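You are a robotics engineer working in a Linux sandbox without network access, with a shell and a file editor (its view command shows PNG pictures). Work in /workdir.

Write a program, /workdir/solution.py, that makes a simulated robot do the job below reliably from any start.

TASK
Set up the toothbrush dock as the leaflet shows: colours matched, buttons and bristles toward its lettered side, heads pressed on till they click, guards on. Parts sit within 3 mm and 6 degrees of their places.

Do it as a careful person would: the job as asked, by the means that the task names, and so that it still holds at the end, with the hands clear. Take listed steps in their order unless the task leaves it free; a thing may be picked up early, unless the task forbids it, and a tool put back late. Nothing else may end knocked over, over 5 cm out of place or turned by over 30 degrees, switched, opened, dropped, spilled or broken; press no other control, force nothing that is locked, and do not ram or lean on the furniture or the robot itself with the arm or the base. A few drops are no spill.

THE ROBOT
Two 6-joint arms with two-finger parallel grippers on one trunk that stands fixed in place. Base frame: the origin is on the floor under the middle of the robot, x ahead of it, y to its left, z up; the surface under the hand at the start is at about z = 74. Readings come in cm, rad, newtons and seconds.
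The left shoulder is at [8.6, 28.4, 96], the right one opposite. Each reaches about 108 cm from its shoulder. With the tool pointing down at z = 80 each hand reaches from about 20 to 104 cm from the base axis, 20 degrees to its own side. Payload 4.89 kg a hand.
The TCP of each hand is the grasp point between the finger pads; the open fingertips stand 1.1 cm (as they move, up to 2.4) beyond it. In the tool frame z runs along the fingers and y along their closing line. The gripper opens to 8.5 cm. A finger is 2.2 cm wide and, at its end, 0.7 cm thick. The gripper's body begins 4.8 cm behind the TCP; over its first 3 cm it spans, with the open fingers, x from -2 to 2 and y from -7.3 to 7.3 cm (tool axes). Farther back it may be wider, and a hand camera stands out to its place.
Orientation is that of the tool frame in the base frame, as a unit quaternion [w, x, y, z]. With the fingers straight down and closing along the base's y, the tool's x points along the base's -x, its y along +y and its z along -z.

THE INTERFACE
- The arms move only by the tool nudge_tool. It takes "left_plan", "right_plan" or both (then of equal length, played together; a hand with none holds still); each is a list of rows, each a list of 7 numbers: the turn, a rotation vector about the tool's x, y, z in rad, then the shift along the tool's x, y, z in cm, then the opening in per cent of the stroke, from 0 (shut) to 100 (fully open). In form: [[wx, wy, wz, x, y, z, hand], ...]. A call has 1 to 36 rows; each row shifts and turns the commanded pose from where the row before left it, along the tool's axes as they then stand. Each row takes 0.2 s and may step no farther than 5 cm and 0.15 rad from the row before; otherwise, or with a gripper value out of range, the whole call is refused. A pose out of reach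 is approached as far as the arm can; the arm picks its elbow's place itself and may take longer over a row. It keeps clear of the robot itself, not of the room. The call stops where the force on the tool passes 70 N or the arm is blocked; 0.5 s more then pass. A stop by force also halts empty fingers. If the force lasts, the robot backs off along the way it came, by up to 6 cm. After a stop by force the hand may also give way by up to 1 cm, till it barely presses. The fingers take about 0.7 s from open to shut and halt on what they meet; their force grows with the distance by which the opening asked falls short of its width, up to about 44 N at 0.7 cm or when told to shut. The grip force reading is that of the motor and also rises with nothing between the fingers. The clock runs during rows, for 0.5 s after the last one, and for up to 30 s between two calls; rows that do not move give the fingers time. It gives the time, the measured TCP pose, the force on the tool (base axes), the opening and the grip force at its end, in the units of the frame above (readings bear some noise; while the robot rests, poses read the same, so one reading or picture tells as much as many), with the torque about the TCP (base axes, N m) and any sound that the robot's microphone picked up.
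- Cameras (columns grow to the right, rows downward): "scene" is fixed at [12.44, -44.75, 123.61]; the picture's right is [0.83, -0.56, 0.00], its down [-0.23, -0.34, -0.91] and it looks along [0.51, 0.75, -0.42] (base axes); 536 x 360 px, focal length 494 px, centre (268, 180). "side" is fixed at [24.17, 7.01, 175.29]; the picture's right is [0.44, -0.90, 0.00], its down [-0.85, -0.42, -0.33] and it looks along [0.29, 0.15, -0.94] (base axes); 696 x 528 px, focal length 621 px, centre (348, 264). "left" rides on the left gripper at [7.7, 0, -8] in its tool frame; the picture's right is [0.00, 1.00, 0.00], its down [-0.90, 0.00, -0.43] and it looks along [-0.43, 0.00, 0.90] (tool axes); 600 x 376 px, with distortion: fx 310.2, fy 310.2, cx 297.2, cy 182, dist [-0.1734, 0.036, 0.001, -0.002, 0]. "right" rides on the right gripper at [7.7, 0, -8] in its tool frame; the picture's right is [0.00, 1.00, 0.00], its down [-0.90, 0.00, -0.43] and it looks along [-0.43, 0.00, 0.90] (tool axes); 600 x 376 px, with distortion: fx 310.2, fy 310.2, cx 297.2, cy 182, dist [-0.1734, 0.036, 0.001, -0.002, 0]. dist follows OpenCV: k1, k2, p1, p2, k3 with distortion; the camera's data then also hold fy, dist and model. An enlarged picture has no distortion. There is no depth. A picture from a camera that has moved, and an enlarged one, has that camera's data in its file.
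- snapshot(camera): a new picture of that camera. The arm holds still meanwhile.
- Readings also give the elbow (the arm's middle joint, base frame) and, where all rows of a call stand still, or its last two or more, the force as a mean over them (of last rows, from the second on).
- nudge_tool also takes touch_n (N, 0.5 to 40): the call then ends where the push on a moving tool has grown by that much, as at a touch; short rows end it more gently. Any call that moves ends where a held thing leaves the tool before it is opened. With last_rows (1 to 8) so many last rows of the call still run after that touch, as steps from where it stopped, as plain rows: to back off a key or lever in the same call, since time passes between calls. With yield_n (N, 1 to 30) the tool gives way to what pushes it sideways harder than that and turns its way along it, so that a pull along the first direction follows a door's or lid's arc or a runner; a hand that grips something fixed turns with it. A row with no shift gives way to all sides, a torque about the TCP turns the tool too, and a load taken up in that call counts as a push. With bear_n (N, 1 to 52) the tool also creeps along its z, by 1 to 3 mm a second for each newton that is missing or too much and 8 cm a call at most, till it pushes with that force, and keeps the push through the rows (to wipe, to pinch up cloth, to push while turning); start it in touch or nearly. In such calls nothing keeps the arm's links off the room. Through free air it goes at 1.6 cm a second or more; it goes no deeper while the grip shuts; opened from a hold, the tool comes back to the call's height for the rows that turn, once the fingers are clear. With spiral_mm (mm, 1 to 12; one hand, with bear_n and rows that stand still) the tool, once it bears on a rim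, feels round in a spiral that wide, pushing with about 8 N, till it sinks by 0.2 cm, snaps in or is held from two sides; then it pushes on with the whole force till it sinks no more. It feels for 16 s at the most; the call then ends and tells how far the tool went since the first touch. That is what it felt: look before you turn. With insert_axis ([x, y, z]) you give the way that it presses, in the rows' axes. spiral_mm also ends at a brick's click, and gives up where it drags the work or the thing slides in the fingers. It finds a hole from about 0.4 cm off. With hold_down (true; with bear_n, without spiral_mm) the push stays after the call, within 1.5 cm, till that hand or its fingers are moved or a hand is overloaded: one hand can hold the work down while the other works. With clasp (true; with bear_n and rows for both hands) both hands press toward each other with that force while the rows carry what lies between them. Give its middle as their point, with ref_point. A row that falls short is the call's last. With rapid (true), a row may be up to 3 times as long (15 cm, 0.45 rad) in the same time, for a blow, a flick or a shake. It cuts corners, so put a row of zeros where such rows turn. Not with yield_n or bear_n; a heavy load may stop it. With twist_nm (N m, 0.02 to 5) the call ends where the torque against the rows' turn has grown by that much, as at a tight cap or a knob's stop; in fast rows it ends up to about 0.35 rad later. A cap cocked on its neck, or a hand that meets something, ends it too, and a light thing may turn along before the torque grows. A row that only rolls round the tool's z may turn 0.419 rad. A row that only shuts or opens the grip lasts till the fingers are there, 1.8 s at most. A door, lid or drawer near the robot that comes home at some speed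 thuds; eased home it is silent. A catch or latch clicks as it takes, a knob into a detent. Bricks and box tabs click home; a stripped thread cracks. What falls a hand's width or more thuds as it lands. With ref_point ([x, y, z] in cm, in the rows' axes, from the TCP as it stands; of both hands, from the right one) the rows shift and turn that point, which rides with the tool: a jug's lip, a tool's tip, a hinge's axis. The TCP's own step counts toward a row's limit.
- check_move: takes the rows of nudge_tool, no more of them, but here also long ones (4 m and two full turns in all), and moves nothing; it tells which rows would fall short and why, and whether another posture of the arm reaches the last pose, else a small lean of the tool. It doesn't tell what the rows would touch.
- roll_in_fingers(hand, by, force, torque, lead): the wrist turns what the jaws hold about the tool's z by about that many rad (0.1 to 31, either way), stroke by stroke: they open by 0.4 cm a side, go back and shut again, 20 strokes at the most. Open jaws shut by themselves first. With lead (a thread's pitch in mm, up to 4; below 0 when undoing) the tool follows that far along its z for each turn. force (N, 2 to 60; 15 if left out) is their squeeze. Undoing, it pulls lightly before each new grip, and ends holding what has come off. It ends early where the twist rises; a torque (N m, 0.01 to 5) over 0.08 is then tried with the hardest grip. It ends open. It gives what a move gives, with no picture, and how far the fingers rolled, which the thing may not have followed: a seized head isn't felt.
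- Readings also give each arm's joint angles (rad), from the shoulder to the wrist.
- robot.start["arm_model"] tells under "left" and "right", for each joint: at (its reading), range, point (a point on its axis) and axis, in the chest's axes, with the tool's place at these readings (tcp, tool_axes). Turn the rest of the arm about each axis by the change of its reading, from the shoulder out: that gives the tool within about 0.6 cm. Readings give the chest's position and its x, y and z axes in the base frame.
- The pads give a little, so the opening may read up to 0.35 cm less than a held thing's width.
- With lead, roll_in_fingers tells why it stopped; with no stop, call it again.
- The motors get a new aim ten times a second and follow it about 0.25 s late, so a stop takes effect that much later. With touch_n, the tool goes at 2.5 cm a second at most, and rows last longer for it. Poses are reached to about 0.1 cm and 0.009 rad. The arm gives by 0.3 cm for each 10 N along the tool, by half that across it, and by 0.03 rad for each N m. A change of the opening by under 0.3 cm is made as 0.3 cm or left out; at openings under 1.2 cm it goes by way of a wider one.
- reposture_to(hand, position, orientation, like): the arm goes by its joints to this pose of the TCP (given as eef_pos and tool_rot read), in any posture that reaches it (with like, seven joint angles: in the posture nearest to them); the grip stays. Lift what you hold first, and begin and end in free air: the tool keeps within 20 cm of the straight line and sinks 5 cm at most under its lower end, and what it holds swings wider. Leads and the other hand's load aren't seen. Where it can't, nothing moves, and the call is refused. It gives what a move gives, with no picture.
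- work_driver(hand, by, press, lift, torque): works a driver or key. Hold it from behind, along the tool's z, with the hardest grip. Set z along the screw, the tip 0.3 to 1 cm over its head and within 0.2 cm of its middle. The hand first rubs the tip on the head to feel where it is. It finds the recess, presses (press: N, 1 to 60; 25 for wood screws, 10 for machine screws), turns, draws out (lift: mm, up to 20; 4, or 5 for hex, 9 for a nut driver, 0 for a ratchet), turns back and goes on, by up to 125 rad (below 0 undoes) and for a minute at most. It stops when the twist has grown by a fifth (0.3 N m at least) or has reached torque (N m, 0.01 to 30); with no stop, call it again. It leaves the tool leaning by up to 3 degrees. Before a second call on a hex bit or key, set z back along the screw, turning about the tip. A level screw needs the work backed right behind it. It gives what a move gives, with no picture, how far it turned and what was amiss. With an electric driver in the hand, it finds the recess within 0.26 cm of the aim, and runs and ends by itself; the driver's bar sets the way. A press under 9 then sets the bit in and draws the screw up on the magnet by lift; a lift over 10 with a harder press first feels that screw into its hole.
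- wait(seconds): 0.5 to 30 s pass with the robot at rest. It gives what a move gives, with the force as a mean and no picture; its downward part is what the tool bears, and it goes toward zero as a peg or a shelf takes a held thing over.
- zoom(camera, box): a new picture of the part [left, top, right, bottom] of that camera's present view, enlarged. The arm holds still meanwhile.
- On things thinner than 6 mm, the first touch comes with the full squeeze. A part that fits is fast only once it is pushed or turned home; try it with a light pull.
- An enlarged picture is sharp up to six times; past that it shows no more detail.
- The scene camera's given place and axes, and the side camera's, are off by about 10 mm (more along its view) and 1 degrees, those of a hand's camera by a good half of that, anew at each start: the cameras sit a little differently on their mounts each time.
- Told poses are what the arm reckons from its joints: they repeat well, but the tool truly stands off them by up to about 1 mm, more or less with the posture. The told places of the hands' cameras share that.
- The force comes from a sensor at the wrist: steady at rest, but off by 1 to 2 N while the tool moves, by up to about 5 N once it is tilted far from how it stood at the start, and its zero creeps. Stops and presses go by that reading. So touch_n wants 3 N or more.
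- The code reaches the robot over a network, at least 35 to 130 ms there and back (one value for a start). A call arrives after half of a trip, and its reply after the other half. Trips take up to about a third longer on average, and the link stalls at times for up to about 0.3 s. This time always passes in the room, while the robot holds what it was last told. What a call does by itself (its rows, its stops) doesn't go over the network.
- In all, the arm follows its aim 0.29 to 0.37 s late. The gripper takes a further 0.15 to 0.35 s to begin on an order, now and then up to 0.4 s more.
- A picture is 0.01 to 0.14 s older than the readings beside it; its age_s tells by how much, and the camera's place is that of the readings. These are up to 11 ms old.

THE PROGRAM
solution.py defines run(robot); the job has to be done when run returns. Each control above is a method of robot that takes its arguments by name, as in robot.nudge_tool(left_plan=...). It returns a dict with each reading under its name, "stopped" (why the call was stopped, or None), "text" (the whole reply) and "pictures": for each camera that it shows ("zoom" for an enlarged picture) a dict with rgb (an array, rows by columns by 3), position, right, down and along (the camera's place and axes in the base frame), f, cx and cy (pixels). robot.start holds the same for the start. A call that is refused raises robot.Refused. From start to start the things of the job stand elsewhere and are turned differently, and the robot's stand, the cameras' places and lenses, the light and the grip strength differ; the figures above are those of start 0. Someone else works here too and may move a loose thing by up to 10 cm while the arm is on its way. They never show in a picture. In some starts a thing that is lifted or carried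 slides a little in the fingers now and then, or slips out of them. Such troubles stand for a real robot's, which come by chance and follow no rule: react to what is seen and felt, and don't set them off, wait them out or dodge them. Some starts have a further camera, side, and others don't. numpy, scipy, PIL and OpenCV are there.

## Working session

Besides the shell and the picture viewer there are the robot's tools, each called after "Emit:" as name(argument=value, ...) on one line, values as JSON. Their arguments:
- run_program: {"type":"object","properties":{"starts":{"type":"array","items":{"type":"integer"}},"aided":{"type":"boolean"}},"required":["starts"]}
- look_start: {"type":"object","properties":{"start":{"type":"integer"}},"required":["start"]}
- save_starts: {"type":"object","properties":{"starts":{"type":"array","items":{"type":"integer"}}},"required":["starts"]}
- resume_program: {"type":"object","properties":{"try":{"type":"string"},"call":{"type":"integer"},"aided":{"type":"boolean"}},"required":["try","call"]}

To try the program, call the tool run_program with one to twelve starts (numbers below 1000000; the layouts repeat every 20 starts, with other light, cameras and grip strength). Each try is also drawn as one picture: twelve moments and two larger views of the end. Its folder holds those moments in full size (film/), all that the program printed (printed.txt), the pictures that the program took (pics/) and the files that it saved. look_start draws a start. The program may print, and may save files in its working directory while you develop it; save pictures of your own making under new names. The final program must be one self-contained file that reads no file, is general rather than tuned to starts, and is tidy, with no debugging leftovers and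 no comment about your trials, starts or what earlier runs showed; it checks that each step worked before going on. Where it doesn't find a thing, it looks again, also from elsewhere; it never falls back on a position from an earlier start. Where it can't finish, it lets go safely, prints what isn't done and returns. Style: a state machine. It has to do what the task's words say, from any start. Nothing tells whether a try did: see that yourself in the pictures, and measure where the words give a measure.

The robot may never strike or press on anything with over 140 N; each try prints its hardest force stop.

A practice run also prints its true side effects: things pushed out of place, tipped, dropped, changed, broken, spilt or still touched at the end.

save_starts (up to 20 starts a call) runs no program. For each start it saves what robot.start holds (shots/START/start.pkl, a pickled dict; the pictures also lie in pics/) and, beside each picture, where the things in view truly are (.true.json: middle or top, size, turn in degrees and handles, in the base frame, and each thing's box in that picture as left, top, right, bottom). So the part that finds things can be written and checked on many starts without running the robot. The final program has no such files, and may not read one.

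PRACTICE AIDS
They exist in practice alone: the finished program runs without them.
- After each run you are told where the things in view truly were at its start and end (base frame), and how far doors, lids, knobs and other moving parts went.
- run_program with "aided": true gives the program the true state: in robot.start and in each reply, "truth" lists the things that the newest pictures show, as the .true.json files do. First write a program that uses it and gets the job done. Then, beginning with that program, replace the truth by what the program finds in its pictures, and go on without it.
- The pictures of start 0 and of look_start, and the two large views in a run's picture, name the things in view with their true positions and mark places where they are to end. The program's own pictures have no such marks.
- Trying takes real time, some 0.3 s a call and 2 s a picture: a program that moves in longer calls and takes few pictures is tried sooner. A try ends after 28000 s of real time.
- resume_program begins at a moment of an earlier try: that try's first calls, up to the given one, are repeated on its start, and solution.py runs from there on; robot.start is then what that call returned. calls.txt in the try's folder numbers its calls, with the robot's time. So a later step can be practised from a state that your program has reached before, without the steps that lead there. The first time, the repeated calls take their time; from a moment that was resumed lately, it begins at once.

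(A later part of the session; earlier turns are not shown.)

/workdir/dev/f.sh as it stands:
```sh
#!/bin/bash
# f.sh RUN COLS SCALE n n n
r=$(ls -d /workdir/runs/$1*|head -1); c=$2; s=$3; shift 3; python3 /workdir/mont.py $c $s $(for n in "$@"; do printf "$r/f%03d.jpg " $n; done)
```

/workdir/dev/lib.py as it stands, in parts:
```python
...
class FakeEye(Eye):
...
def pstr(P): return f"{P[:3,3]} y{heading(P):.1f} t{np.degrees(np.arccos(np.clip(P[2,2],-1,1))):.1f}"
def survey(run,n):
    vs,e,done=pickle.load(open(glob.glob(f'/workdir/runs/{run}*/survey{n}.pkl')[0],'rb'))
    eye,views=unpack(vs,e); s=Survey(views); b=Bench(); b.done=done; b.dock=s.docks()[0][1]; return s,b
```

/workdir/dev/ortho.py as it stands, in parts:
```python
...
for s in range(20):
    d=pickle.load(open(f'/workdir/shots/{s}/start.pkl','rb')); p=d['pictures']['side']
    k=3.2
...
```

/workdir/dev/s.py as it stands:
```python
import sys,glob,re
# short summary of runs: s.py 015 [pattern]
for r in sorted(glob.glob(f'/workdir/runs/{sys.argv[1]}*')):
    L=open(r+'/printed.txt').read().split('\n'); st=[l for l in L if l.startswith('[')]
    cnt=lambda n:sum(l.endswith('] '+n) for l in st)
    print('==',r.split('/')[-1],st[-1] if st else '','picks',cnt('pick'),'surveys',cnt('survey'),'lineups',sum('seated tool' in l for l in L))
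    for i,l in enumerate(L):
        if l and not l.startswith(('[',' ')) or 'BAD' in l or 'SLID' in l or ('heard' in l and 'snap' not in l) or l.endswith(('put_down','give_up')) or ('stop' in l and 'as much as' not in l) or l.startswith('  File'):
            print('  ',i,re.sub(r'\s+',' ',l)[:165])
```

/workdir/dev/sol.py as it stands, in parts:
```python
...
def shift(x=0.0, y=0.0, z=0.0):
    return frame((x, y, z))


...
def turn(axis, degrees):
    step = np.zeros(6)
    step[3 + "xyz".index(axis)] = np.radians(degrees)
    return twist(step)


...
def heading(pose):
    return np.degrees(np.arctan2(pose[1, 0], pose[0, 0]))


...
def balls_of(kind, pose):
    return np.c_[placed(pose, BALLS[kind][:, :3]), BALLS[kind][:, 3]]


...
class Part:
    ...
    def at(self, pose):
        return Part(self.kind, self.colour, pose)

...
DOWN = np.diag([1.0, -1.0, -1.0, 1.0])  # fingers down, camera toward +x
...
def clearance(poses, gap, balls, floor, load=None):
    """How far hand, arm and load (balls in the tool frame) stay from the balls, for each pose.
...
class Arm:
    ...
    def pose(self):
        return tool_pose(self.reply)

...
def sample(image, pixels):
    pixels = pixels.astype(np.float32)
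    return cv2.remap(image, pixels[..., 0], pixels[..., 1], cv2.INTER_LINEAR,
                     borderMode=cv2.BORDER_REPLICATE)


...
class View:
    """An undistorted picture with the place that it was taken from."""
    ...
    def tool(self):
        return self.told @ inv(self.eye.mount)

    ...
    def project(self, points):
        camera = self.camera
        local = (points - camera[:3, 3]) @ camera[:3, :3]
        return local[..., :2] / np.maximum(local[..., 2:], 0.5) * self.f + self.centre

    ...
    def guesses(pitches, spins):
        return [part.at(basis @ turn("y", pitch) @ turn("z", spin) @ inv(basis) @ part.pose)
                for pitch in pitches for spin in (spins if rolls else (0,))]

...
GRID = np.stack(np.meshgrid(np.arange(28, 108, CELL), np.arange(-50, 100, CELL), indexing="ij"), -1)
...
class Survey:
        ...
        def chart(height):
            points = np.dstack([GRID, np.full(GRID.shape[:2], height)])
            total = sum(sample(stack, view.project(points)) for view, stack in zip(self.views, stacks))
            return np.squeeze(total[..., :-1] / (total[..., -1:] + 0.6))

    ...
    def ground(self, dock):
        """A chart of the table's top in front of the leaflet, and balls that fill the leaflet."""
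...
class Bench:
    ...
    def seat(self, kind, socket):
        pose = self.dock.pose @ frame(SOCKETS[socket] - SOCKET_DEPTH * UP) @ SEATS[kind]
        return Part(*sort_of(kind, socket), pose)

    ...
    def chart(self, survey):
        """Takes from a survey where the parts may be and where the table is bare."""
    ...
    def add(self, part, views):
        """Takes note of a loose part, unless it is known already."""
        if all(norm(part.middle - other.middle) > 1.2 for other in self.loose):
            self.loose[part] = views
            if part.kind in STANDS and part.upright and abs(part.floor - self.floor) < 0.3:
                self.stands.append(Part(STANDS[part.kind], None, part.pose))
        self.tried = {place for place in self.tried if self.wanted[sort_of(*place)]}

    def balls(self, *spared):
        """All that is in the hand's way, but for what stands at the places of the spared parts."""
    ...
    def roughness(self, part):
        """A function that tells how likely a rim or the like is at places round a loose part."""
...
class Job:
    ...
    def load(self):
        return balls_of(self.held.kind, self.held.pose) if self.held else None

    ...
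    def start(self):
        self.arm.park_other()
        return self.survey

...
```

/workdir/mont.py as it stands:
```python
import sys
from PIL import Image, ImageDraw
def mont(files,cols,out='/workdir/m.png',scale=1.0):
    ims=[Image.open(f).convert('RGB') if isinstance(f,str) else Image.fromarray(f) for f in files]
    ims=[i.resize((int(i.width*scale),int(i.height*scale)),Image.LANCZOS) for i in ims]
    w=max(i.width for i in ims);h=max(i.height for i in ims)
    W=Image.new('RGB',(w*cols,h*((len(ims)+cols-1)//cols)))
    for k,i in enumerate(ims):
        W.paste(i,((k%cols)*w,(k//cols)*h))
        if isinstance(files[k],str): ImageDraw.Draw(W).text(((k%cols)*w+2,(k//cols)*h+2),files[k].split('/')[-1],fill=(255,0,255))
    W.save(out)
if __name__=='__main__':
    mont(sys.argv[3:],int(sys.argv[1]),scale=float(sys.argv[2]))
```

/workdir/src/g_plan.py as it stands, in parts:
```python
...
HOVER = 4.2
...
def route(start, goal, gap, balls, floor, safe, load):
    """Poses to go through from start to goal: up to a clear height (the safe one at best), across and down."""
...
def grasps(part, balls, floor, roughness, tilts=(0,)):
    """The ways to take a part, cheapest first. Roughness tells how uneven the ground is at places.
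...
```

View /workdir/m.png

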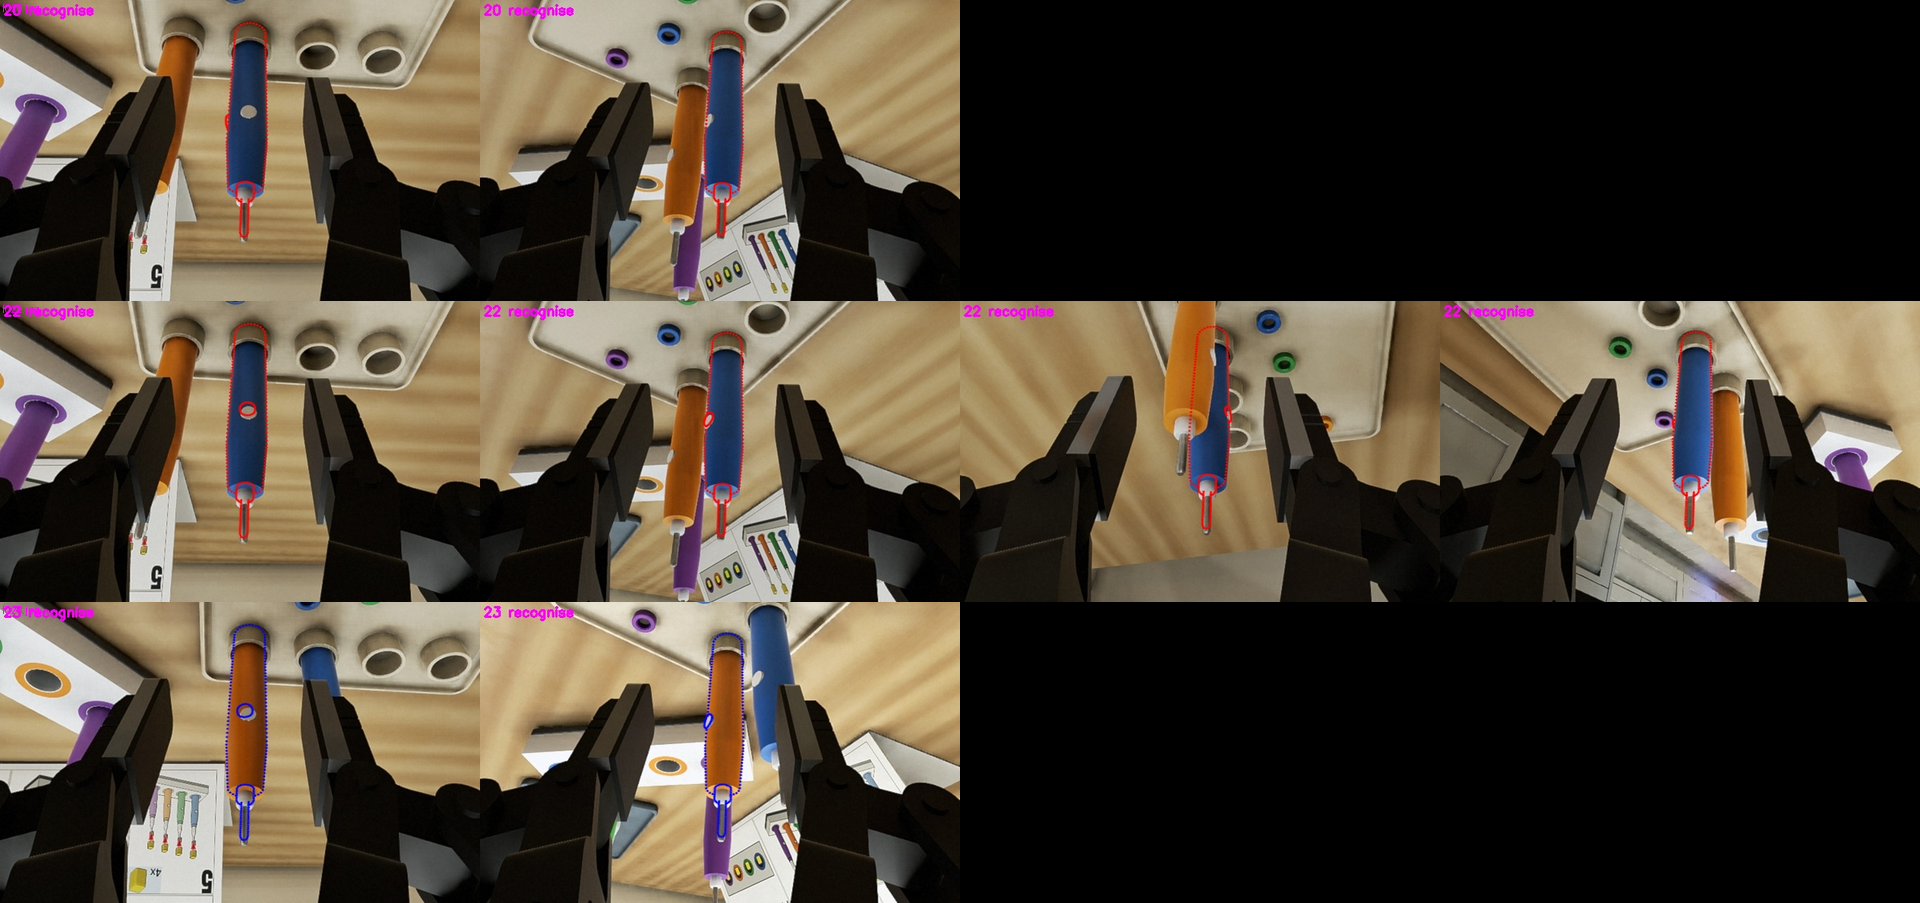

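```bash
cd /workdir && dev/f.sh 018_start5 3 1 6 25 33 41 43 47 53 57 61
```

```text
(no output)
```

View /workdir/m.png

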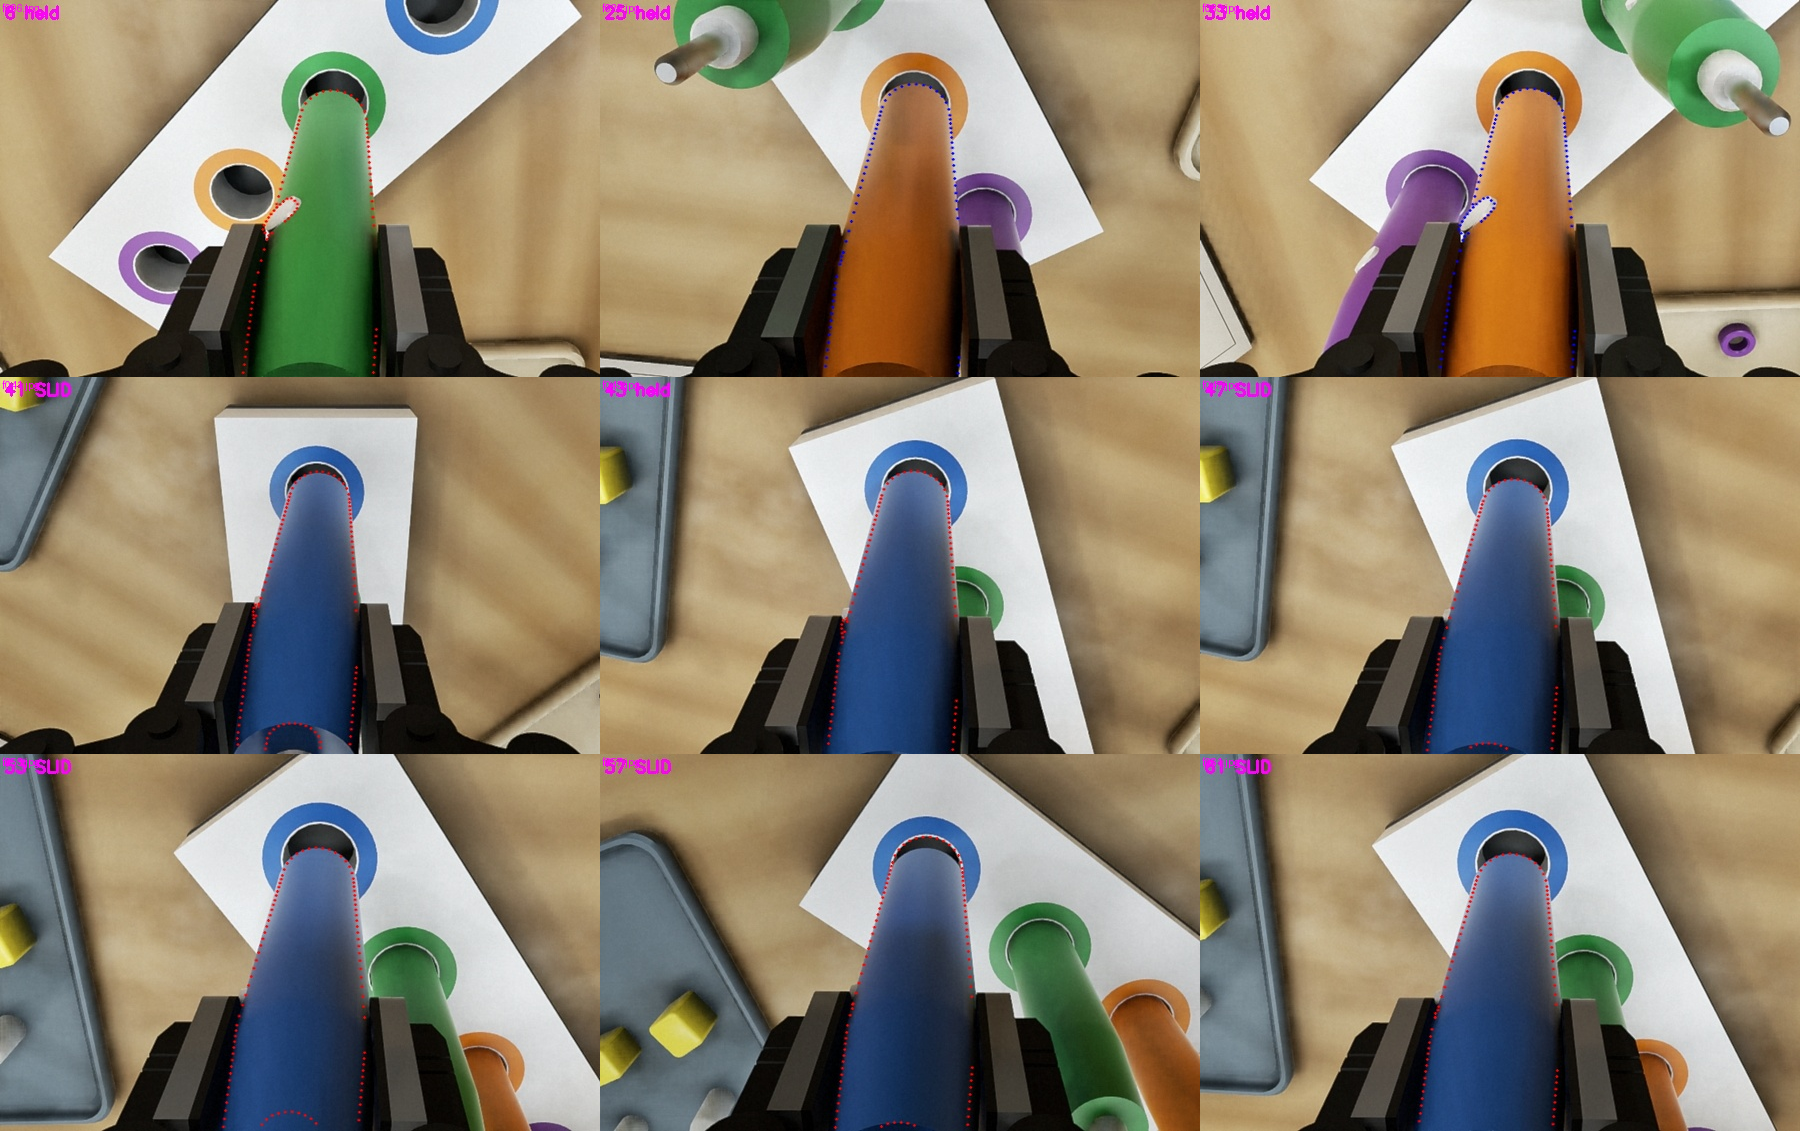

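```bash
cd /workdir && python3 dev/s.py 018_start17 | cut -c1-150 | head -70; grep -n "" runs/018_start4/printed.txt | sed -n 8,125p | grep -v "in tool\|measure_seat\| held " | cut -c1-170
```

```text
== 018_start17 [673 t1536 cpu214] finish picks 13 surveys 14 lineups 7
   94  #31 approach purple ring [59.63 46.03 74.68] y0.0 t0.3 d[-0.17 0.53 0. ] e0.02 ev-44 BAD | T[-3.34 -5.33 -0.08] y-14 t0
   95 approach: the purple ring is not where it was
   163 pick: the fingers did not close on the purple ring
   177 pick: the fingers did not close on the purple ring
   189  #55 approach purple ring [66.35 41.54 74.69] y-0.0 t0.5 d[0.03 0.05 0. ] e0.37 ev8 BAD | T[ 0.04 0.05 -0.09] y-156 t0
   190 approach: the purple ring is not where it was
   204 pick: the fingers did not close on the purple ring
   216  #61 approach purple ring [66.43 41.44 74.7 ] y0.0 t0.2 d[ 0.06 -0.01 -0. ] e0.32 ev-0 BAD | T[ 0.07 0.06 -0.09] y-156 t0
   217 approach: the purple ring is not where it was
   229  #64 approach purple ring [66.43 41.45 74.71] y-0.0 t0.8 d[ 0.07 -0. -0. ] e0.33 ev1 BAD | T[ 0.07 0.05 -0.11] y-156 t0
   230 approach: the purple ring is not where it was
   244 pick: the fingers did not close on the purple ring
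   256  #70 approach purple ring [66.51 41.44 74.7 ] y-0.0 t0.2 d[0.04 0.03 0. ] e0.32 ev0 BAD | T[ 0.09 0.06 -0.09] y-156 t0
   257 approach: the purple ring is not where it was
   269  #73 approach purple ring [66.51 41.44 74.7 ] y-0.0 t0.3 d[ 0.05 0.03 -0. ] e0.32 ev1 BAD | T[ 0.09 0.06 -0.09] y-156 t0
   270 approach: the purple ring is not where it was
   284 pick: the fingers did not close on the purple ring
   296  #79 approach purple ring [66.82 41.51 74.64] y-0.0 t0.4 d[ 0.04 0.04 -0. ] e0.37 ev8 BAD | T[ 0.08 -0.01 -0.03] y-157 t0
   297 approach: the purple ring is not where it was
   309  #82 approach purple ring [66.79 41.49 74.71] y-0.0 t0.7 d[0.05 0.04 0. ] e0.31 ev0 BAD | T[ 0.1 0.01 -0.1 ] y-157 t0
   310 approach: the purple ring is not where it was
   328  #86 SLID purple ring [66.21 23.58 94.51] y69.2 t17.8 d[ 0.67 -0.13 1.28] e0.44 ev1 | T[-0.13 -0.37 -1.49] y-84 t7
   330  #87 measure_seat purple handle [65.99 22.96 75.29] y-66.2 t0.0 d[ 0.26 -0.74 0. ] e0.08 ev-43 BAD | T[-0.19 0.82 -0.12] y-67 t0
   331 insert: the purple handle is not where it was
   333 [669 t1520 cpu214] give_up
   335 give_up: the table is not felt
   337 Not done: the guard at the blue socket is not in its place.
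   338 Not done: the guard at the green socket is not in its place.
   339 Not done: the guard at the orange socket is not in its place.
   340 Not done: the guard at the purple socket is not in its place.
   341 Not done: the head at the blue socket is not in its place.
   342 Not done: the head at the green socket is not in its place.
   343 Not done: the head at the orange socket is not in its place.
   344 Not done: the head at the purple socket is not in its place.
   345 Not done: the ring at the purple socket is not in its place.
8:   #2 recognise green handle [77.87 60.92 74.61] y-179.0 t0.0 d[0.28 0.42 0.27] e0.76 ev232 | T[-0.02 -0.02 -0.04] y-180 t0
9:   #3 recognise orange handle [77.83 44.14 74.63] y-178.7 t0.0 d[0.75 0.14 0.29] e0.78 ev226 | T[ 0.01 -0.04 -0.06] y-180 t0
10:   #4 recognise purple handle [77.88 55.31 74.62] y-178.8 t0.0 d[0.54 0.56 0.28] e0.76 ev228 | T[-0.03 -0.01 -0.05] y-180 t0
11:[48 t122 cpu22] choose
12:   purple handle cost 1.0 gap 4.2 tool [77.88 55.31 86.32] y-133.8 t0.0 rel [ 0.   0.  11.7]
13:[48 t122 cpu24] approach
14:   #5 approach purple handle [77.87 55.39 74.62] y-178.8 t0.0 d[-0.01  0.07  0.  ] e0.73 ev86 | T[-0.02 -0.09 -0.05] y-180 t0
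15:[54 t136 cpu24] pick
17:[60 t147 cpu24] carry
18:   to purple [62.13 22.53 75.24] y99.7 t0.0 cost 0.1
19:[62 t158 cpu24] insert
23:   seated tool 86.90018615440317
24:   stop stopped in row 24 (left hand): the force on the tool changed by as much as  [62.09, 22.48, 86.87] [0.3, 0.6, 0.5]
25:[64 t164 cpu25] release
26:   #8 recognise purple handle [62.05 22.55 75.24] y98.3 t0.0 d[-0.08  0.01  0.01] e0.73 ev218 | T[-0.05 -0.12 -0.07] y-261 t0
27:[71 t178 cpu25] take_stock
28:[71 t178 cpu25] choose
29:   green handle cost 0.2 gap 4.2 tool [77.87 60.92 86.31] y-149.0 t0.0 rel [ 0.   0.  11.7]
30:[71 t178 cpu27] approach
31:   #9 approach green handle [77.9  60.98 74.61] y-178.9 t0.0 d[0.03 0.06 0.  ] e0.76 ev90 | T[-0.05 -0.08 -0.04] y-180 t0
32:[77 t190 cpu27] pick
34:[83 t202 cpu27] carry
35:   to green [73.96 24.55 75.24] y99.7 t0.0 cost 0.2
36:[85 t213 cpu27] insert
43:   seated tool 86.88598004866104
44:   stop stopped in row 24 (left hand): the force on the tool changed by as much as  [73.98, 24.41, 86.82] [-0.2, 0.0, 0.7]
45:[89 t221 cpu28] release
46:   #14 recognise green handle [73.9  24.51 75.21] y98.2 t0.0 d[-0.06 -0.05 -0.02] e0.74 ev215 | T[-0.1  -0.08 -0.04] y-261 t0
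47:[96 t236 cpu28] take_stock
48:[96 t236 cpu28] choose
49:   blue handle cost 1.4 gap 4.2 tool [77.94 49.81 86.3 ] y-133.8 t5.0 rel [-0.9   0.   11.66]
50:[96 t236 cpu29] approach
51:   #15 approach blue handle [77.89 49.78 74.61] y-178.8 t0.0 d[0.04 0.06 0.  ] e0.75 ev69 | T[-0.05 -0.08 -0.04] y-180 t0
52:[102 t249 cpu29] pick
54:[108 t261 cpu29] carry
55:   to blue [79.88 25.56 75.24] y99.7 t0.0 cost 0.6
56:[110 t271 cpu29] insert
69:   seated tool 86.89698703692932
70:   stop stopped in row 13 (left hand): the force on the tool changed by as much as  [80.06, 25.43, 89.01] [0.3, 0.5, -1.9]
80:   seated tool 86.90388751994212
81:   stop stopped in row 24 (left hand): the force on the tool changed by as much as  [80.05, 25.43, 86.82] [0.9, 0.6, 0.3]
82:[126 t292 cpu32] release
83:   #30 recognise blue handle [79.87 25.57 75.22] y97.8 t0.0 d[-0.01  0.   -0.02] e0.78 ev213 | T[-0.07 -0.04 -0.05] y-262 t0
84:[133 t307 cpu33] take_stock
85:[133 t307 cpu33] choose
86:   orange handle cost 0.7 gap 4.2 tool [77.83 44.14 86.33] y-133.7 t0.0 rel [ 0.   0.  11.7]
87:[133 t307 cpu33] approach
88:   #31 approach orange handle [77.36 43.82 74.63] y-178.7 t0.0 d[-0.47 -0.32 -0.  ] e0.06 ev-48 BAD | T[ 0.18 -0.82  0.04] y-182 t9
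89:approach: the orange handle is not where it was
90:[138 t316 cpu34] recover
91:[138 t316 cpu34] survey
92:[155 t342 cpu34] find_dock
93:[155 t342 cpu40] measure_dock
94:   #32 measure_dock dock [71.01 24.04 77.64] y99.6 t0.0 d[-0.24  0.29 -0.  ] e0.88 ev581 | T[-0.11 -0.04 -0.04] y-260 t0
95:[159 t354 cpu40] check
96:[159 t354 cpu40] take_stock
97:   #33 recognise orange handle [77.57 42.37 74.57] y153.7 t0.0 d[ 0.2  -0.63  0.23] e0.32 ev15 BAD | T[0.01 0.63 0.1 ] y-182 t9
98:   #34 recognise orange handle [47.65 77.16 73.96] y14.3 t0.0 d[-1.06 -1.34 -0.37] e-0.09 ev-155 BAD | T[ 29.77 -34.16   0.71] y-182 t9
99:   #35 recognise orange handle [46.51 75.32 74.07] y30.7 t0.0 d[-0.71 -1.18 -0.27] e-0.08 ev-151 BAD | T[ 30.92 -32.32   0.6 ] y-182 t9
100:   #36 recognise orange handle [46.64 64.19 74.06] y30.4 t0.0 d[-1.08 -0.81 -0.27] e0.00 ev-111 BAD | T[ 30.79 -21.19   0.61] y-182 t9
101:   #37 recognise orange handle [57.36 67.59 74.03] y30.2 t0.0 d[-1.36 -0.66 -0.31] e0.05 ev-123 BAD | T[ 20.07 -24.59   0.64] y-182 t9
102:   #38 recognise orange handle [88.5  46.86 75.4 ] y114.6 t90.3 d[-0.29 -0.8  -0.27] e0.08 ev-61 BAD | T[-3.81 -1.07  7.37] y-182 t9
103:   #39 recognise orange handle [47.82 67.28 74.08] y32.1 t0.0 d[-0.65 -0.22 -0.26] e0.02 ev-117 BAD | T[ 29.61 -24.28   0.59] y-182 t9
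104:   #40 recognise orange handle [77.51 42.3  74.6 ] y148.6 t0.0 d[-1.35  1.3   0.26] e0.27 ev-13 BAD | T[0.06 0.7  0.07] y-182 t9
105:   #41 recognise orange handle [77.89 40.28 75.97] y-12.9 t91.2 d[ 0.16 -0.21  0.16] e0.23 ev-32 BAD | T[-1.84 -5.06  6.95] y-182 t9
106:   #42 recognise orange handle [57.83 21.74 74.62] y-92.1 t0.0 d[1.29 1.19 0.28] e0.05 ev-126 BAD | T[4.17 0.81 0.55] y-261 t0
107:   #43 recognise orange handle [75.52 44.54 76.02] y58.7 t89.8 d[ 0.51 -1.31  0.35] e0.05 ev-86 BAD | T[-4.67  2.19  6.76] y-182 t9
108:   #44 recognise orange handle [46.02 63.16 74.01] y30.7 t0.0 d[-0.45  0.41 -0.32] e0.01 ev-107 BAD | T[ 31.41 -20.16   0.66] y-182 t9
109:take_stock: no handle is found
110:[208 t490 cpu50] recover
111:[208 t490 cpu50] survey
112:[225 t517 cpu50] find_dock
113:[225 t517 cpu56] measure_dock
114:   #45 measure_dock dock [71.01 24.04 77.64] y99.7 t0.0 d[0.01 0.04 0.  ] e0.94 ev621 | T[-0.11 -0.04 -0.04] y-260 t0
115:[229 t531 cpu56] check
116:[229 t531 cpu56] take_stock
117:   #46 recognise orange handle [77.53 42.32 74.58] y151.0 t0.0 d[ 0.16 -0.68  0.25] e0.25 ev-4 BAD | T[0.05 0.68 0.09] y-182 t9
118:   #47 recognise orange handle [76.99 42.36 76.11] y131.2 t89.8 d[1.18 0.86 0.37] e0.07 ev-88 BAD | T[-4.89 -3.12  6.63] y-182 t0
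119:take_stock: the arm fell short
120:[239 t564 cpu58] recover
121:[239 t564 cpu58] survey
122:[257 t589 cpu59] find_dock
123:[257 t589 cpu64] measure_dock
124:   #48 measure_dock dock [71.01 24.04 77.64] y99.7 t0.0 d[0.01 0.04 0.  ] e0.94 ev604 | T[-0.11 -0.04 -0.04] y-260 t0
125:[261 t601 cpu65] check
```

```bash
cd /workdir && python3 mont.py 3 1 runs/018_start4/f015.jpg runs/018_start4/f031.jpg runs/018_start17/f055.jpg runs/018_start17/f061.jpg runs/018_start17/f086.jpg runs/018_start17/f079.jpg && cp m.png m1.png; python3 mont.py 1 1 runs/018_start4/f033.jpg runs/018_start17/f054.jpg; sed -n 150,192p runs/018_start17/printed.txt | cut -c1-180; sed -n 125,140p runs/018_start4/printed.txt | cut -c1-170
```

```text
[262 t624 cpu78] insert
   #46 held orange ring [60.18 21.25 93.1 ] y-95.9 t0.3 d[ 0.02 -0.06 -0.01] e0.76 ev37 | T[ 0.12  0.05 -0.1 ] y-49 t1
       in tool [-0.56  0.06 -2.63] y89.7 t0.0
   #47 measure_seat orange handle [60.23 21.21 75.29] y-66.0 t0.0 d[-0.02 -0.12  0.  ] e0.77 ev45 | T[ 0.07  0.17 -0.12] y-67 t0
   seated tool 91.4223836442683
   stop stopped in row 25 (left hand): the force on the tool changed by as much as  [59.78, 21.36, 91.42] [-0.5, 0.0, 0.9]
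[264 t630 cpu78] release
   #48 recognise orange ring [60.22 21.28 88.8 ] y-0.0 t0.5 d[-0.03 -0.05  0.01] e0.74 ev88 | T[ 0.08  0.03 -0.1 ] y-48 t0
[271 t638 cpu78] take_stock
[271 t638 cpu78] choose
   purple ring cost 21.3 gap 3.6 tool [64.87 42.33 77.99] y85.3 t23.7 rel [ 0.89 -0.26  3.22]
[271 t638 cpu84] approach
   #49 approach purple ring [65.33 42.   74.69] y0.0 t0.5 d[-0.04 -0.06 -0.  ] e0.85 ev57 | T[ 0.17  0.1  -0.08] y-159 t0
[277 t659 cpu84] pick
pick: the fingers did not close on the purple ring
[282 t668 cpu84] recover
[282 t668 cpu84] survey
[300 t701 cpu84] find_dock
[300 t701 cpu88] measure_dock
   #50 measure_dock dock [57.46 20.11 77.69] y-66.2 t0.0 d[-0.04 -0.14  0.  ] e0.89 ev514 | T[ 0.14 -0.01 -0.09] y-66 t0
[304 t714 cpu89] check
[304 t714 cpu89] take_stock
   #51 recognise purple ring [65.54 42.02 74.47] y0.0 t0.2 d[ 0.21  0.02 -0.22] e0.62 ev66 | T[0.16 0.08 0.14] y-160 t0
[308 t724 cpu89] choose
   purple ring cost 23.4 gap 3.6 tool [65.41 43.17 77.77] y67.6 t32.5 rel [ 0.73 -0.34  3.41]
[308 t724 cpu95] approach
   #52 approach purple ring [65.44 41.73 74.47] y0.0 t0.2 d[-0.1  -0.29  0.  ] e0.58 ev31 | T[0.26 0.37 0.14] y-160 t0
[313 t739 cpu95] pick
pick: the fingers did not close on the purple ring
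[318 t747 cpu95] recover
[318 t747 cpu95] survey
[336 t779 cpu95] find_dock
[336 t779 cpu98] measure_dock
   #53 measure_dock dock [57.51 20.05 77.69] y-66.2 t0.0 d[-0.24 -0.2  -0.  ] e0.90 ev514 | T[ 0.09  0.05 -0.09] y-66 t0
[340 t790 cpu99] check
[340 t790 cpu99] take_stock
   #54 recognise purple ring [66.32 41.49 74.69] y-0.0 t0.5 d[ 0.88 -0.23  0.22] e0.76 ev105 | T[ 0.08  0.1  -0.09] y-156 t0
[344 t799 cpu99] choose
   purple ring cost 19.3 gap 3.6 tool [65.83 41.23 77.99] y-85.3 t23.7 rel [0.89 0.26 3.22]
[344 t799 cpu104] approach
   #55 approach purple ring [66.35 41.54 74.69] y-0.0 t0.5 d[0.03 0.05 0.  ] e0.37 ev8 BAD | T[ 0.04  0.05 -0.09] y-156 t0
approach: the purple ring is not where it was
[348 t813 cpu104] recover
[261 t601 cpu65] check
[261 t601 cpu65] take_stock
   #49 recognise orange handle [77.89 44.19 74.61] y177.8 t0.0 d[0.55 0.19 0.28] e0.78 ev225 | T[-0.04  0.01 -0.04] y-182 t0
[265 t611 cpu65] choose
   orange handle cost 0.7 gap 4.2 tool [77.89 44.19 86.31] y-137.2 t0.0 rel [ 0.  -0.  11.7]
[265 t611 cpu66] approach
   #50 approach orange handle [77.91 44.27 74.61] y177.7 t0.0 d[0.03 0.07 0.  ] e0.65 ev49 | T[-0.06 -0.07 -0.04] y-182 t0
[270 t621 cpu66] pick
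   gap 2.68 held [ -0.02   0.01 -11.7 ] y-45.2 t0.1
[276 t633 cpu66] carry
   to orange [68.05 23.53 75.24] y99.7 t0.0 cost 0.5
[278 t644 cpu66] insert
   #51 held orange handle [68.01 23.74 79.28] y99.8 t0.3 d[-0.01  0.04 -0.03] e0.74 ev40 | T[-0.13 -0.04 -0.  ] y-260 t0
       in tool [  0.02   0.01 -11.72] y-45.2 t0.3
   #52 measure_seat dock [70.99 24.06 77.64] y99.7 t0.0 d[-0.02  0.02 -0.  ] e0.94 ev209 | T[-0.09 -0.06 -0.04] y-260 t0
   #53 held orange handle [67.98 23.53 79.46] y99.7 t0.2 d[-0.01  0.05 -0.03] e0.73 ev38 | T[-0.1  -0.12  0.02] y-260 t0
```

View /workdir/m1.png

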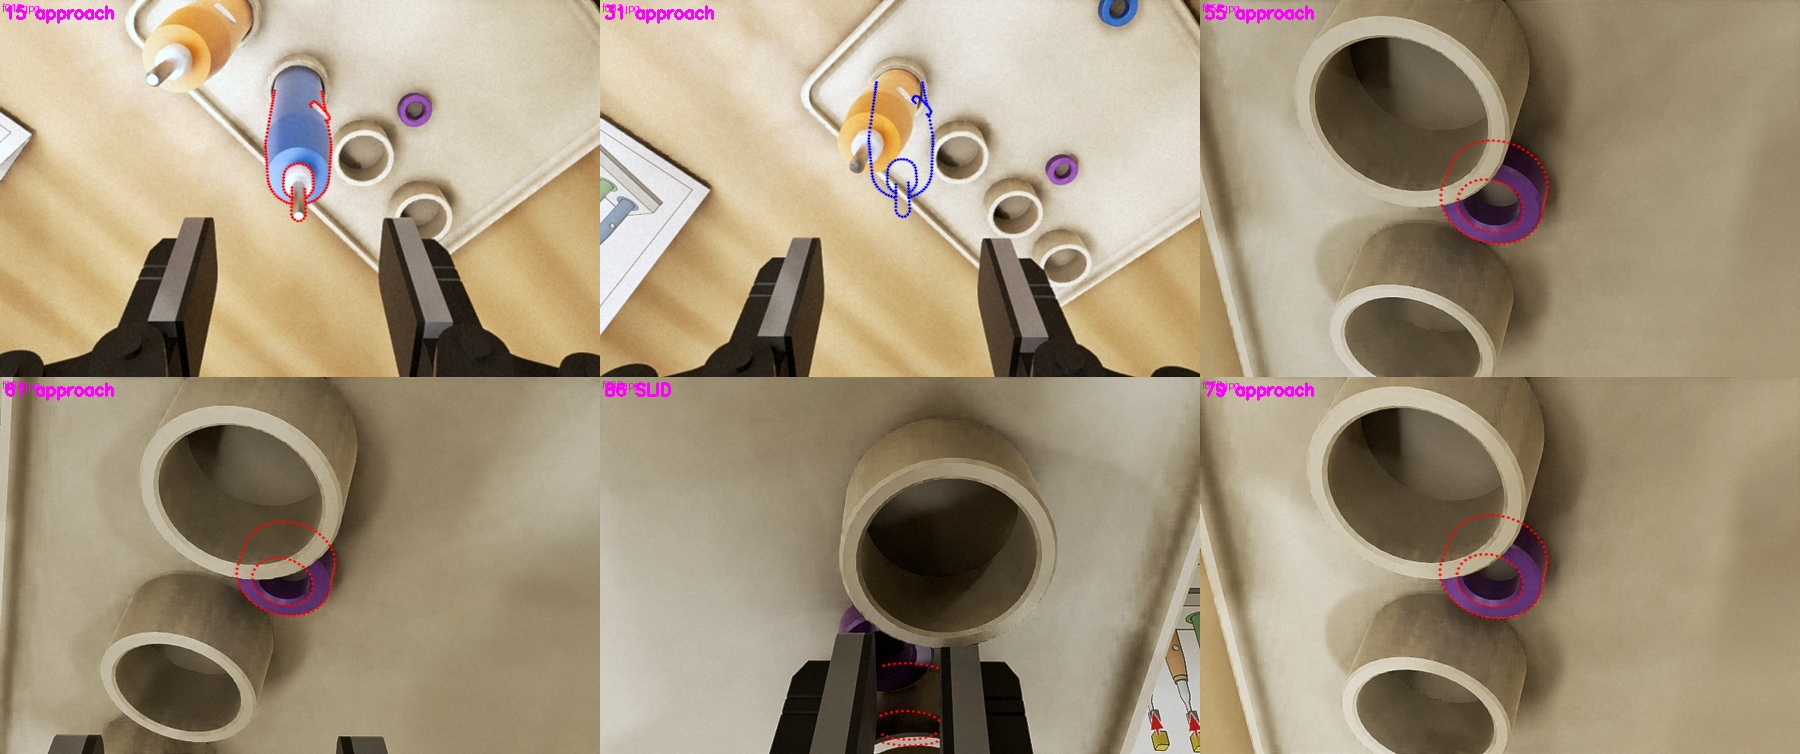

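View /workdir/m.png

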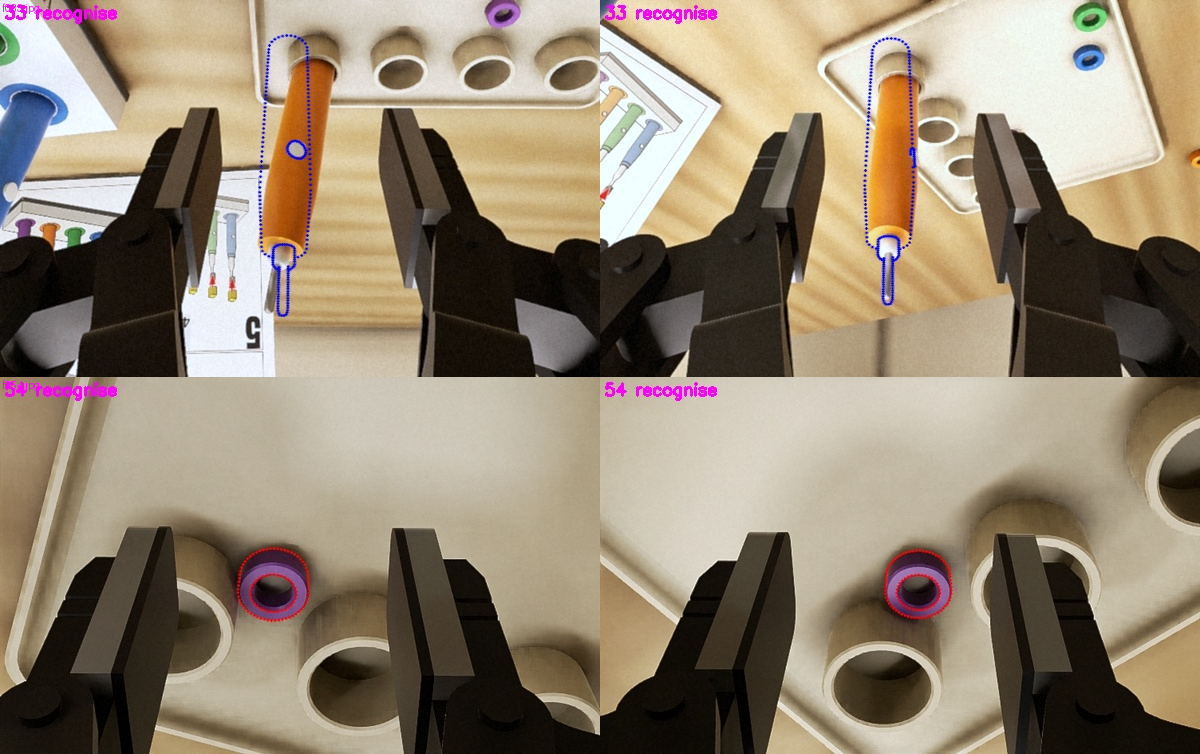

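```bash
cd /workdir && head -5 runs/018_start4/calls.txt; sed -n 100,112p runs/018_start4/calls.txt | cut -c1-200; python3 - <<'E'
import json,glob
for s in range(20):
    f=glob.glob(f'/workdir/shots/{s}/pics/*scene.true.json')
    T={}
    for g in glob.glob(f'/workdir/shots/{s}/pics/*.true.json'):
        d=json.load(open(g)); 
        for t in (d if isinstance(d,list) else d.get('things',d)): T[t['name']+str(t.get('centre'))]=t
    if s==0: print([ (t['name'],t.get('centre'),t.get('size'),t.get('top')) for t in T.values() if not any(k in t['name'] for k in ('ring','handle','guard','head'))])
    xs=[t['centre'][0] for t in T.values() if any(k in t['name'].split()[-1] for k in ('ring','handle','guard','head'))]
    print(s,round(min(xs),1),round(max(xs),1),[(t['name'],t.get('centre')) for t in T.values() if 'leaf' in t['name'] or 'table' in t['name'] or 'dock' in t['name']])
E
cat dev/t5.py
```

```text
1 2.9 s nudge_tool
2 4.1 s nudge_tool
3 6.6 s nudge_tool
4 6.8 s zoom
5 9.1 s nudge_tool
100 247.8 s nudge_tool
101 248.0 s zoom
102 249.2 s nudge_tool
103 253.3 s nudge_tool
104 255.4 s nudge_tool
105 256.6 s nudge_tool
106 256.7 s zoom
107 259.1 s nudge_tool
108 260.8 s nudge_tool
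109 265.8 s nudge_tool
110 271.1 s nudge_tool
111 271.2 s zoom
112 272.8 s nudge_tool
[('toothbrush dock', [53.1, 22.4, 75.8], [25.0, 9.0, 3.6], None)]
0 46.8 64.8 [('toothbrush dock', [53.1, 22.4, 75.8])]
1 50.1 64.2 [('toothbrush dock', [54.1, 24.0, 75.8])]
2 55.4 75.6 [('toothbrush dock', [68.0, 19.6, 75.8])]
3 50.4 62.5 [('toothbrush dock', [62.3, 19.3, 75.8])]
4 60.0 80.6 [('toothbrush dock', [70.9, 24.0, 75.8])]
5 60.6 72.7 [('toothbrush dock', [69.3, 8.8, 75.8])]
6 44.5 60.5 [('toothbrush dock', [54.5, 18.6, 75.8])]
7 59.2 79.3 [('toothbrush dock', [71.3, 14.8, 75.8])]
8 47.2 67.8 [('toothbrush dock', [57.3, 14.3, 75.8])]
9 59.5 76.3 [('toothbrush dock', [67.3, 19.0, 75.8])]
10 52.4 67.6 [('toothbrush dock', [63.1, 14.8, 75.8])]
11 54.0 75.5 [('toothbrush dock', [62.8, 15.3, 75.8])]
12 49.4 70.5 [('toothbrush dock', [60.7, 13.8, 75.8])]
13 51.9 69.1 [('toothbrush dock', [60.0, 31.5, 75.8])]
14 45.1 57.8 [('toothbrush dock', [55.6, 18.7, 75.8])]
15 51.7 70.1 [('toothbrush dock', [64.9, 9.8, 75.8])]
16 47.6 68.5 [('toothbrush dock', [65.5, 18.8, 75.8])]
17 53.8 70.0 [('toothbrush dock', [57.6, 20.1, 75.8])]
18 45.1 57.8 [('toothbrush dock', [52.8, 10.0, 75.8])]
19 54.3 70.6 [('toothbrush dock', [66.3, 20.4, 75.8])]
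exec(open('/workdir/dev/lib.py').read())
import json
def layout(s):
    th={}
    for f in glob.glob(f'/workdir/shots/{s}/pics/*.true.json'):
        for t in json.load(open(f))['things']: th[(t['name'],tuple(t['centre']))]=t
    parts=truth_parts(th.values())
    heads=sorted([p for p in parts if p.kind=='head'],key=lambda p:-p.pose[1,3])
    parts.append(heads[-1].at(frame(heads[-1].pose[:3,3]-heads[-2].pose[:3,3])@heads[-1].pose)); parts[-1].tilt=0
    return parts
drop=sys.argv[1]=='drop'
for s in map(int,sys.argv[2:]) if len(sys.argv)>2 else range(20):
    rng=np.random.default_rng(s); parts=layout(s); b=Bench(); b.dock=[p for p in parts if p.kind=='dock'][0]; D=b.dock.pose[:3,3]
    b.leaflet=np.array([(D[0]+22+.4*z,D[1]+y,74+z,2) for y in range(-18,19,3) for z in np.arange(1,28,2.5)])
    free=(GRID[...,0]>D[0]-12)&(GRID[...,0]<D[0]+21)&(GRID[...,1]>D[1]-50)&(GRID[...,1]<D[1]+60)
    for k in ('handle','head'):
        c=np.mean([p.middle for p in parts if p.kind==k],0)-(6,0,0); free&=~(abs(GRID-c[:2])<(10,12)).all(2)
    b.bare=cv2.distanceTransform(free.astype('u1'),cv2.DIST_L2,5)*CELL
    b.roughness=lambda p:(lambda q:np.zeros(len(q)))
    for p in parts:
        if p.kind!='dock': b.guess(p)
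    out=[];t=time.time()
    for kind in STEPS:
        mine=[p for p in parts if p.kind==kind]
        for p in mine:
            if p.tilt: p.pose=shift(*p.centre)@turn('z',heading(p.pose))@turn('yx'[s%2],90)@shift(z=-1.17); p.pose[2,3]+=74.6-p.floor
            b.add(p,[])
        b.guesses[kind,None]=[]
        if drop:
            p=mine[rng.integers(4)]; del b.loose[p]; B=b.balls(p); o=p.middle
            while True:
                att=turn('z',rng.uniform(0,360))@turn('y',rng.choice([90,90,180]) if kind=='guard' else 90)@turn('z',90*rng.integers(4))
                q=p.at(att); at=o[:2]+rng.uniform(0,1)*(D-o)[:2]+rng.normal(0,5,2); q=p.at(frame([*at-q.middle[:2],74-q.floor])@att); Q=balls_of(kind,q.pose)
                if (norm(Q[:,None,:3]-B[:,:3],axis=2)-Q[:,3:]-B[:,3]).min()>0 and at[0]>D[0]-13: break
            b.loose[q]=[]
        for i in range(8):
            if not b.loose: break
            g=b.best_grasp()
            if not g: q=list(b.loose)[0]; out.append(f'NONE{kind}{placed(inv(b.dock.pose),q.middle).round()}{len(grasps(q,b.balls(q),q.floor,b.roughness(q)))}'); break
            held=g.part.at(inv(g.tool)@g.part.pose); del b.loose[g.part]
            goal=b.best_goal(b.socket_goals(g.part),held,g.gap) or b.best_goal(b.rest_goals(g.part),held,g.gap); lean=np.degrees(np.arcsin(-g.tool[2,0]))
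            if g.cost>3 or abs(lean)>1: out.append(f"{kind[:2]}{g.cost:.0f}"+(f"/L{lean:.0f}" if abs(lean)>1 else '')+('' if goal.socket else '>up' if goal.part.upright else '>lie'))
            if goal.socket: b.settle((kind,goal.socket))
            else: b.loose[goal.part.at(shift(z=74-goal.part.floor)@goal.part.pose)]=[]
        if b.loose: out.append('FAIL'); b.loose={}; b.done|={(kind,c) for c in COLOURS}
    print(s,' '.join(out),round(time.time()-t),flush=True)
```

```bash
cd /workdir && cat > dev/t12.py <<'E'
exec(open('/workdir/dev/lib.py').read())
for run in ('018_start4','018_start5','018_start13','018_start17','017_start0'):
    s,b=survey(run,1); top,leaf=s.ground(b.dock); print(run,'front',GRID[top>0][:,0].min(),'leaflet',leaf[:,0].min()-2.4,'dock',b.dock.pose[0,3])
s,b=survey('018_start4',1); b.chart(s); b.guesses.clear(); b.dock.pose=shift(71.01,24.04,77.64)@turn('z',99.7); b.table=74.04
b.done={('handle','purple'),('handle','green')}
o=Part('handle','orange',shift(77.83,44.14,74.63)); bl=Part('handle','blue',shift(77.89,49.78,74.61)@turn('z',-178.8)); b.add(o,[]); b.add(bl,[])
b.roughness=lambda p:(lambda q:np.zeros(len(q)))
for g in grasps(bl,b.balls(bl),bl.floor,b.roughness(bl))[:6]: print(round(g.cost,2),pstr(g.tool@DOWN),g.tool[:3,2],clearance(g.tool,g.gap,b.balls(bl),74))
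g=[g for g in grasps(bl,b.balls(bl),bl.floor,b.roughness(bl)) if abs(heading(g.tool@DOWN)+133.8)<1 and abs(g.tool[2,2]+np.cos(np.radians(5)))<1e-3][0]
held=bl.at(inv(g.tool)@bl.pose); del b.loose[bl]; start=shift(z=g.rise)@g.tool; goal=shift(z=HOVER)@b.seat('handle','blue').pose@inv(held.pose)
st,room=route(start,goal,2.66,b.balls(),b.table,b.table+18.5+11.7,balls_of('handle',held.pose)); print(g.rise,pstr(start),room); [print(pstr(x@DOWN)) for x in st]
E
python3 dev/t12.py
```

```text
018_start4 front 34.25 leaflet 93.25 dock 71.25
018_start5 front 44.0 leaflet 90.75 dock 68.75
018_start13 front 42.75 leaflet 79.5 dock 59.5
018_start17 front 40.75 leaflet 78.0 dock 57.0Traceback (most recent call last):
  File "/workdir/dev/t12.py", line 3, in <module>
    s,b=survey(run,1); top,leaf=s.ground(b.dock); print(run,'front',GRID[top>0][:,0].min(),'leaflet',leaf[:,0].min()-2.4,'dock',b.dock.pose[0,3])
        ~~~~~~^^^^^^^
  File "<string>", line 31, in survey
IndexError: list index out of range
```

```bash
cd /workdir && cat > dev/t13.py <<'E'
exec(open('/workdir/dev/lib.py').read())
import json
ims=[]
for s in range(20):
    st=pickle.load(open(f'/workdir/shots/{s}/start.pkl','rb')); p=st['pictures']['scene']; v=View(p,8,None,FakeEye())
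    th=[t for f in glob.glob(f'/workdir/shots/{s}/pics/*.true.json') for t in json.load(open(f))['things'] if 'dock' in t['name']][0]['centre']
    X,Y=np.meshgrid(th[0]+np.arange(40,-35,-.33),th[1]+np.arange(25,-35,-.33),indexing='ij')
    im=sample(p['rgb'],v.project(np.dstack([X,Y,0*X+74]))).copy()
    for d in (-25,-20,-15): cv2.line(im,(0,int((40-d)/.33)),(40,int((40-d)/.33)),(255,0,0))
    cv2.putText(im,f'{s} {th[0]}',(2,14),0,.5,(255,0,255),2); ims.append(im)
cv2.imwrite('m.png',np.vstack([np.hstack(ims[i:i+10]) for i in (0,10)])[:,:,::-1])
E
python3 dev/t13.py; sed -i "s/,'017_start0')/)/" dev/t12.py; python3 dev/t12.py
```

```text
018_start4 front 34.25 leaflet 93.25 dock 71.25
018_start5 front 44.0 leaflet 90.75 dock 68.75
018_start13 front 42.75 leaflet 79.5 dock 59.5
018_start17 front 40.75 leaflet 78.0 dock 57.0
0.69 [77.974 49.868 86.305] y-133.8 t5.0 [-0.06  -0.063 -0.996] [1.264]
0.8 [77.89 49.78 86.31] y-133.8 t0.0 [ 0.  0. -1.] [0.928]
1.11 [78.058 49.955 86.289] y-133.8 t10.0 [-0.12  -0.125 -0.985] [1.6]
1.16 [77.802 49.864 86.305] y136.2 t5.0 [ 0.063 -0.06  -0.996] [1.039]
1.31 [77.715 49.948 86.289] y136.2 t10.0 [ 0.125 -0.12  -0.985] [1.367]
1.43 [77.974 49.868 86.305] y-133.8 t5.0 [-0.06  -0.063 -0.996] [1.227]
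8.460000000000008 [77.974 49.868 94.765] y-133.8 t175.0 -2.0200123940716583
[ 72.01   49.216 104.   ] y-133.8 t5.0
[ 72.173  27.229 104.   ] y144.7 t5.0
[79.981 25.486 91.135] y144.7 t5.0
```

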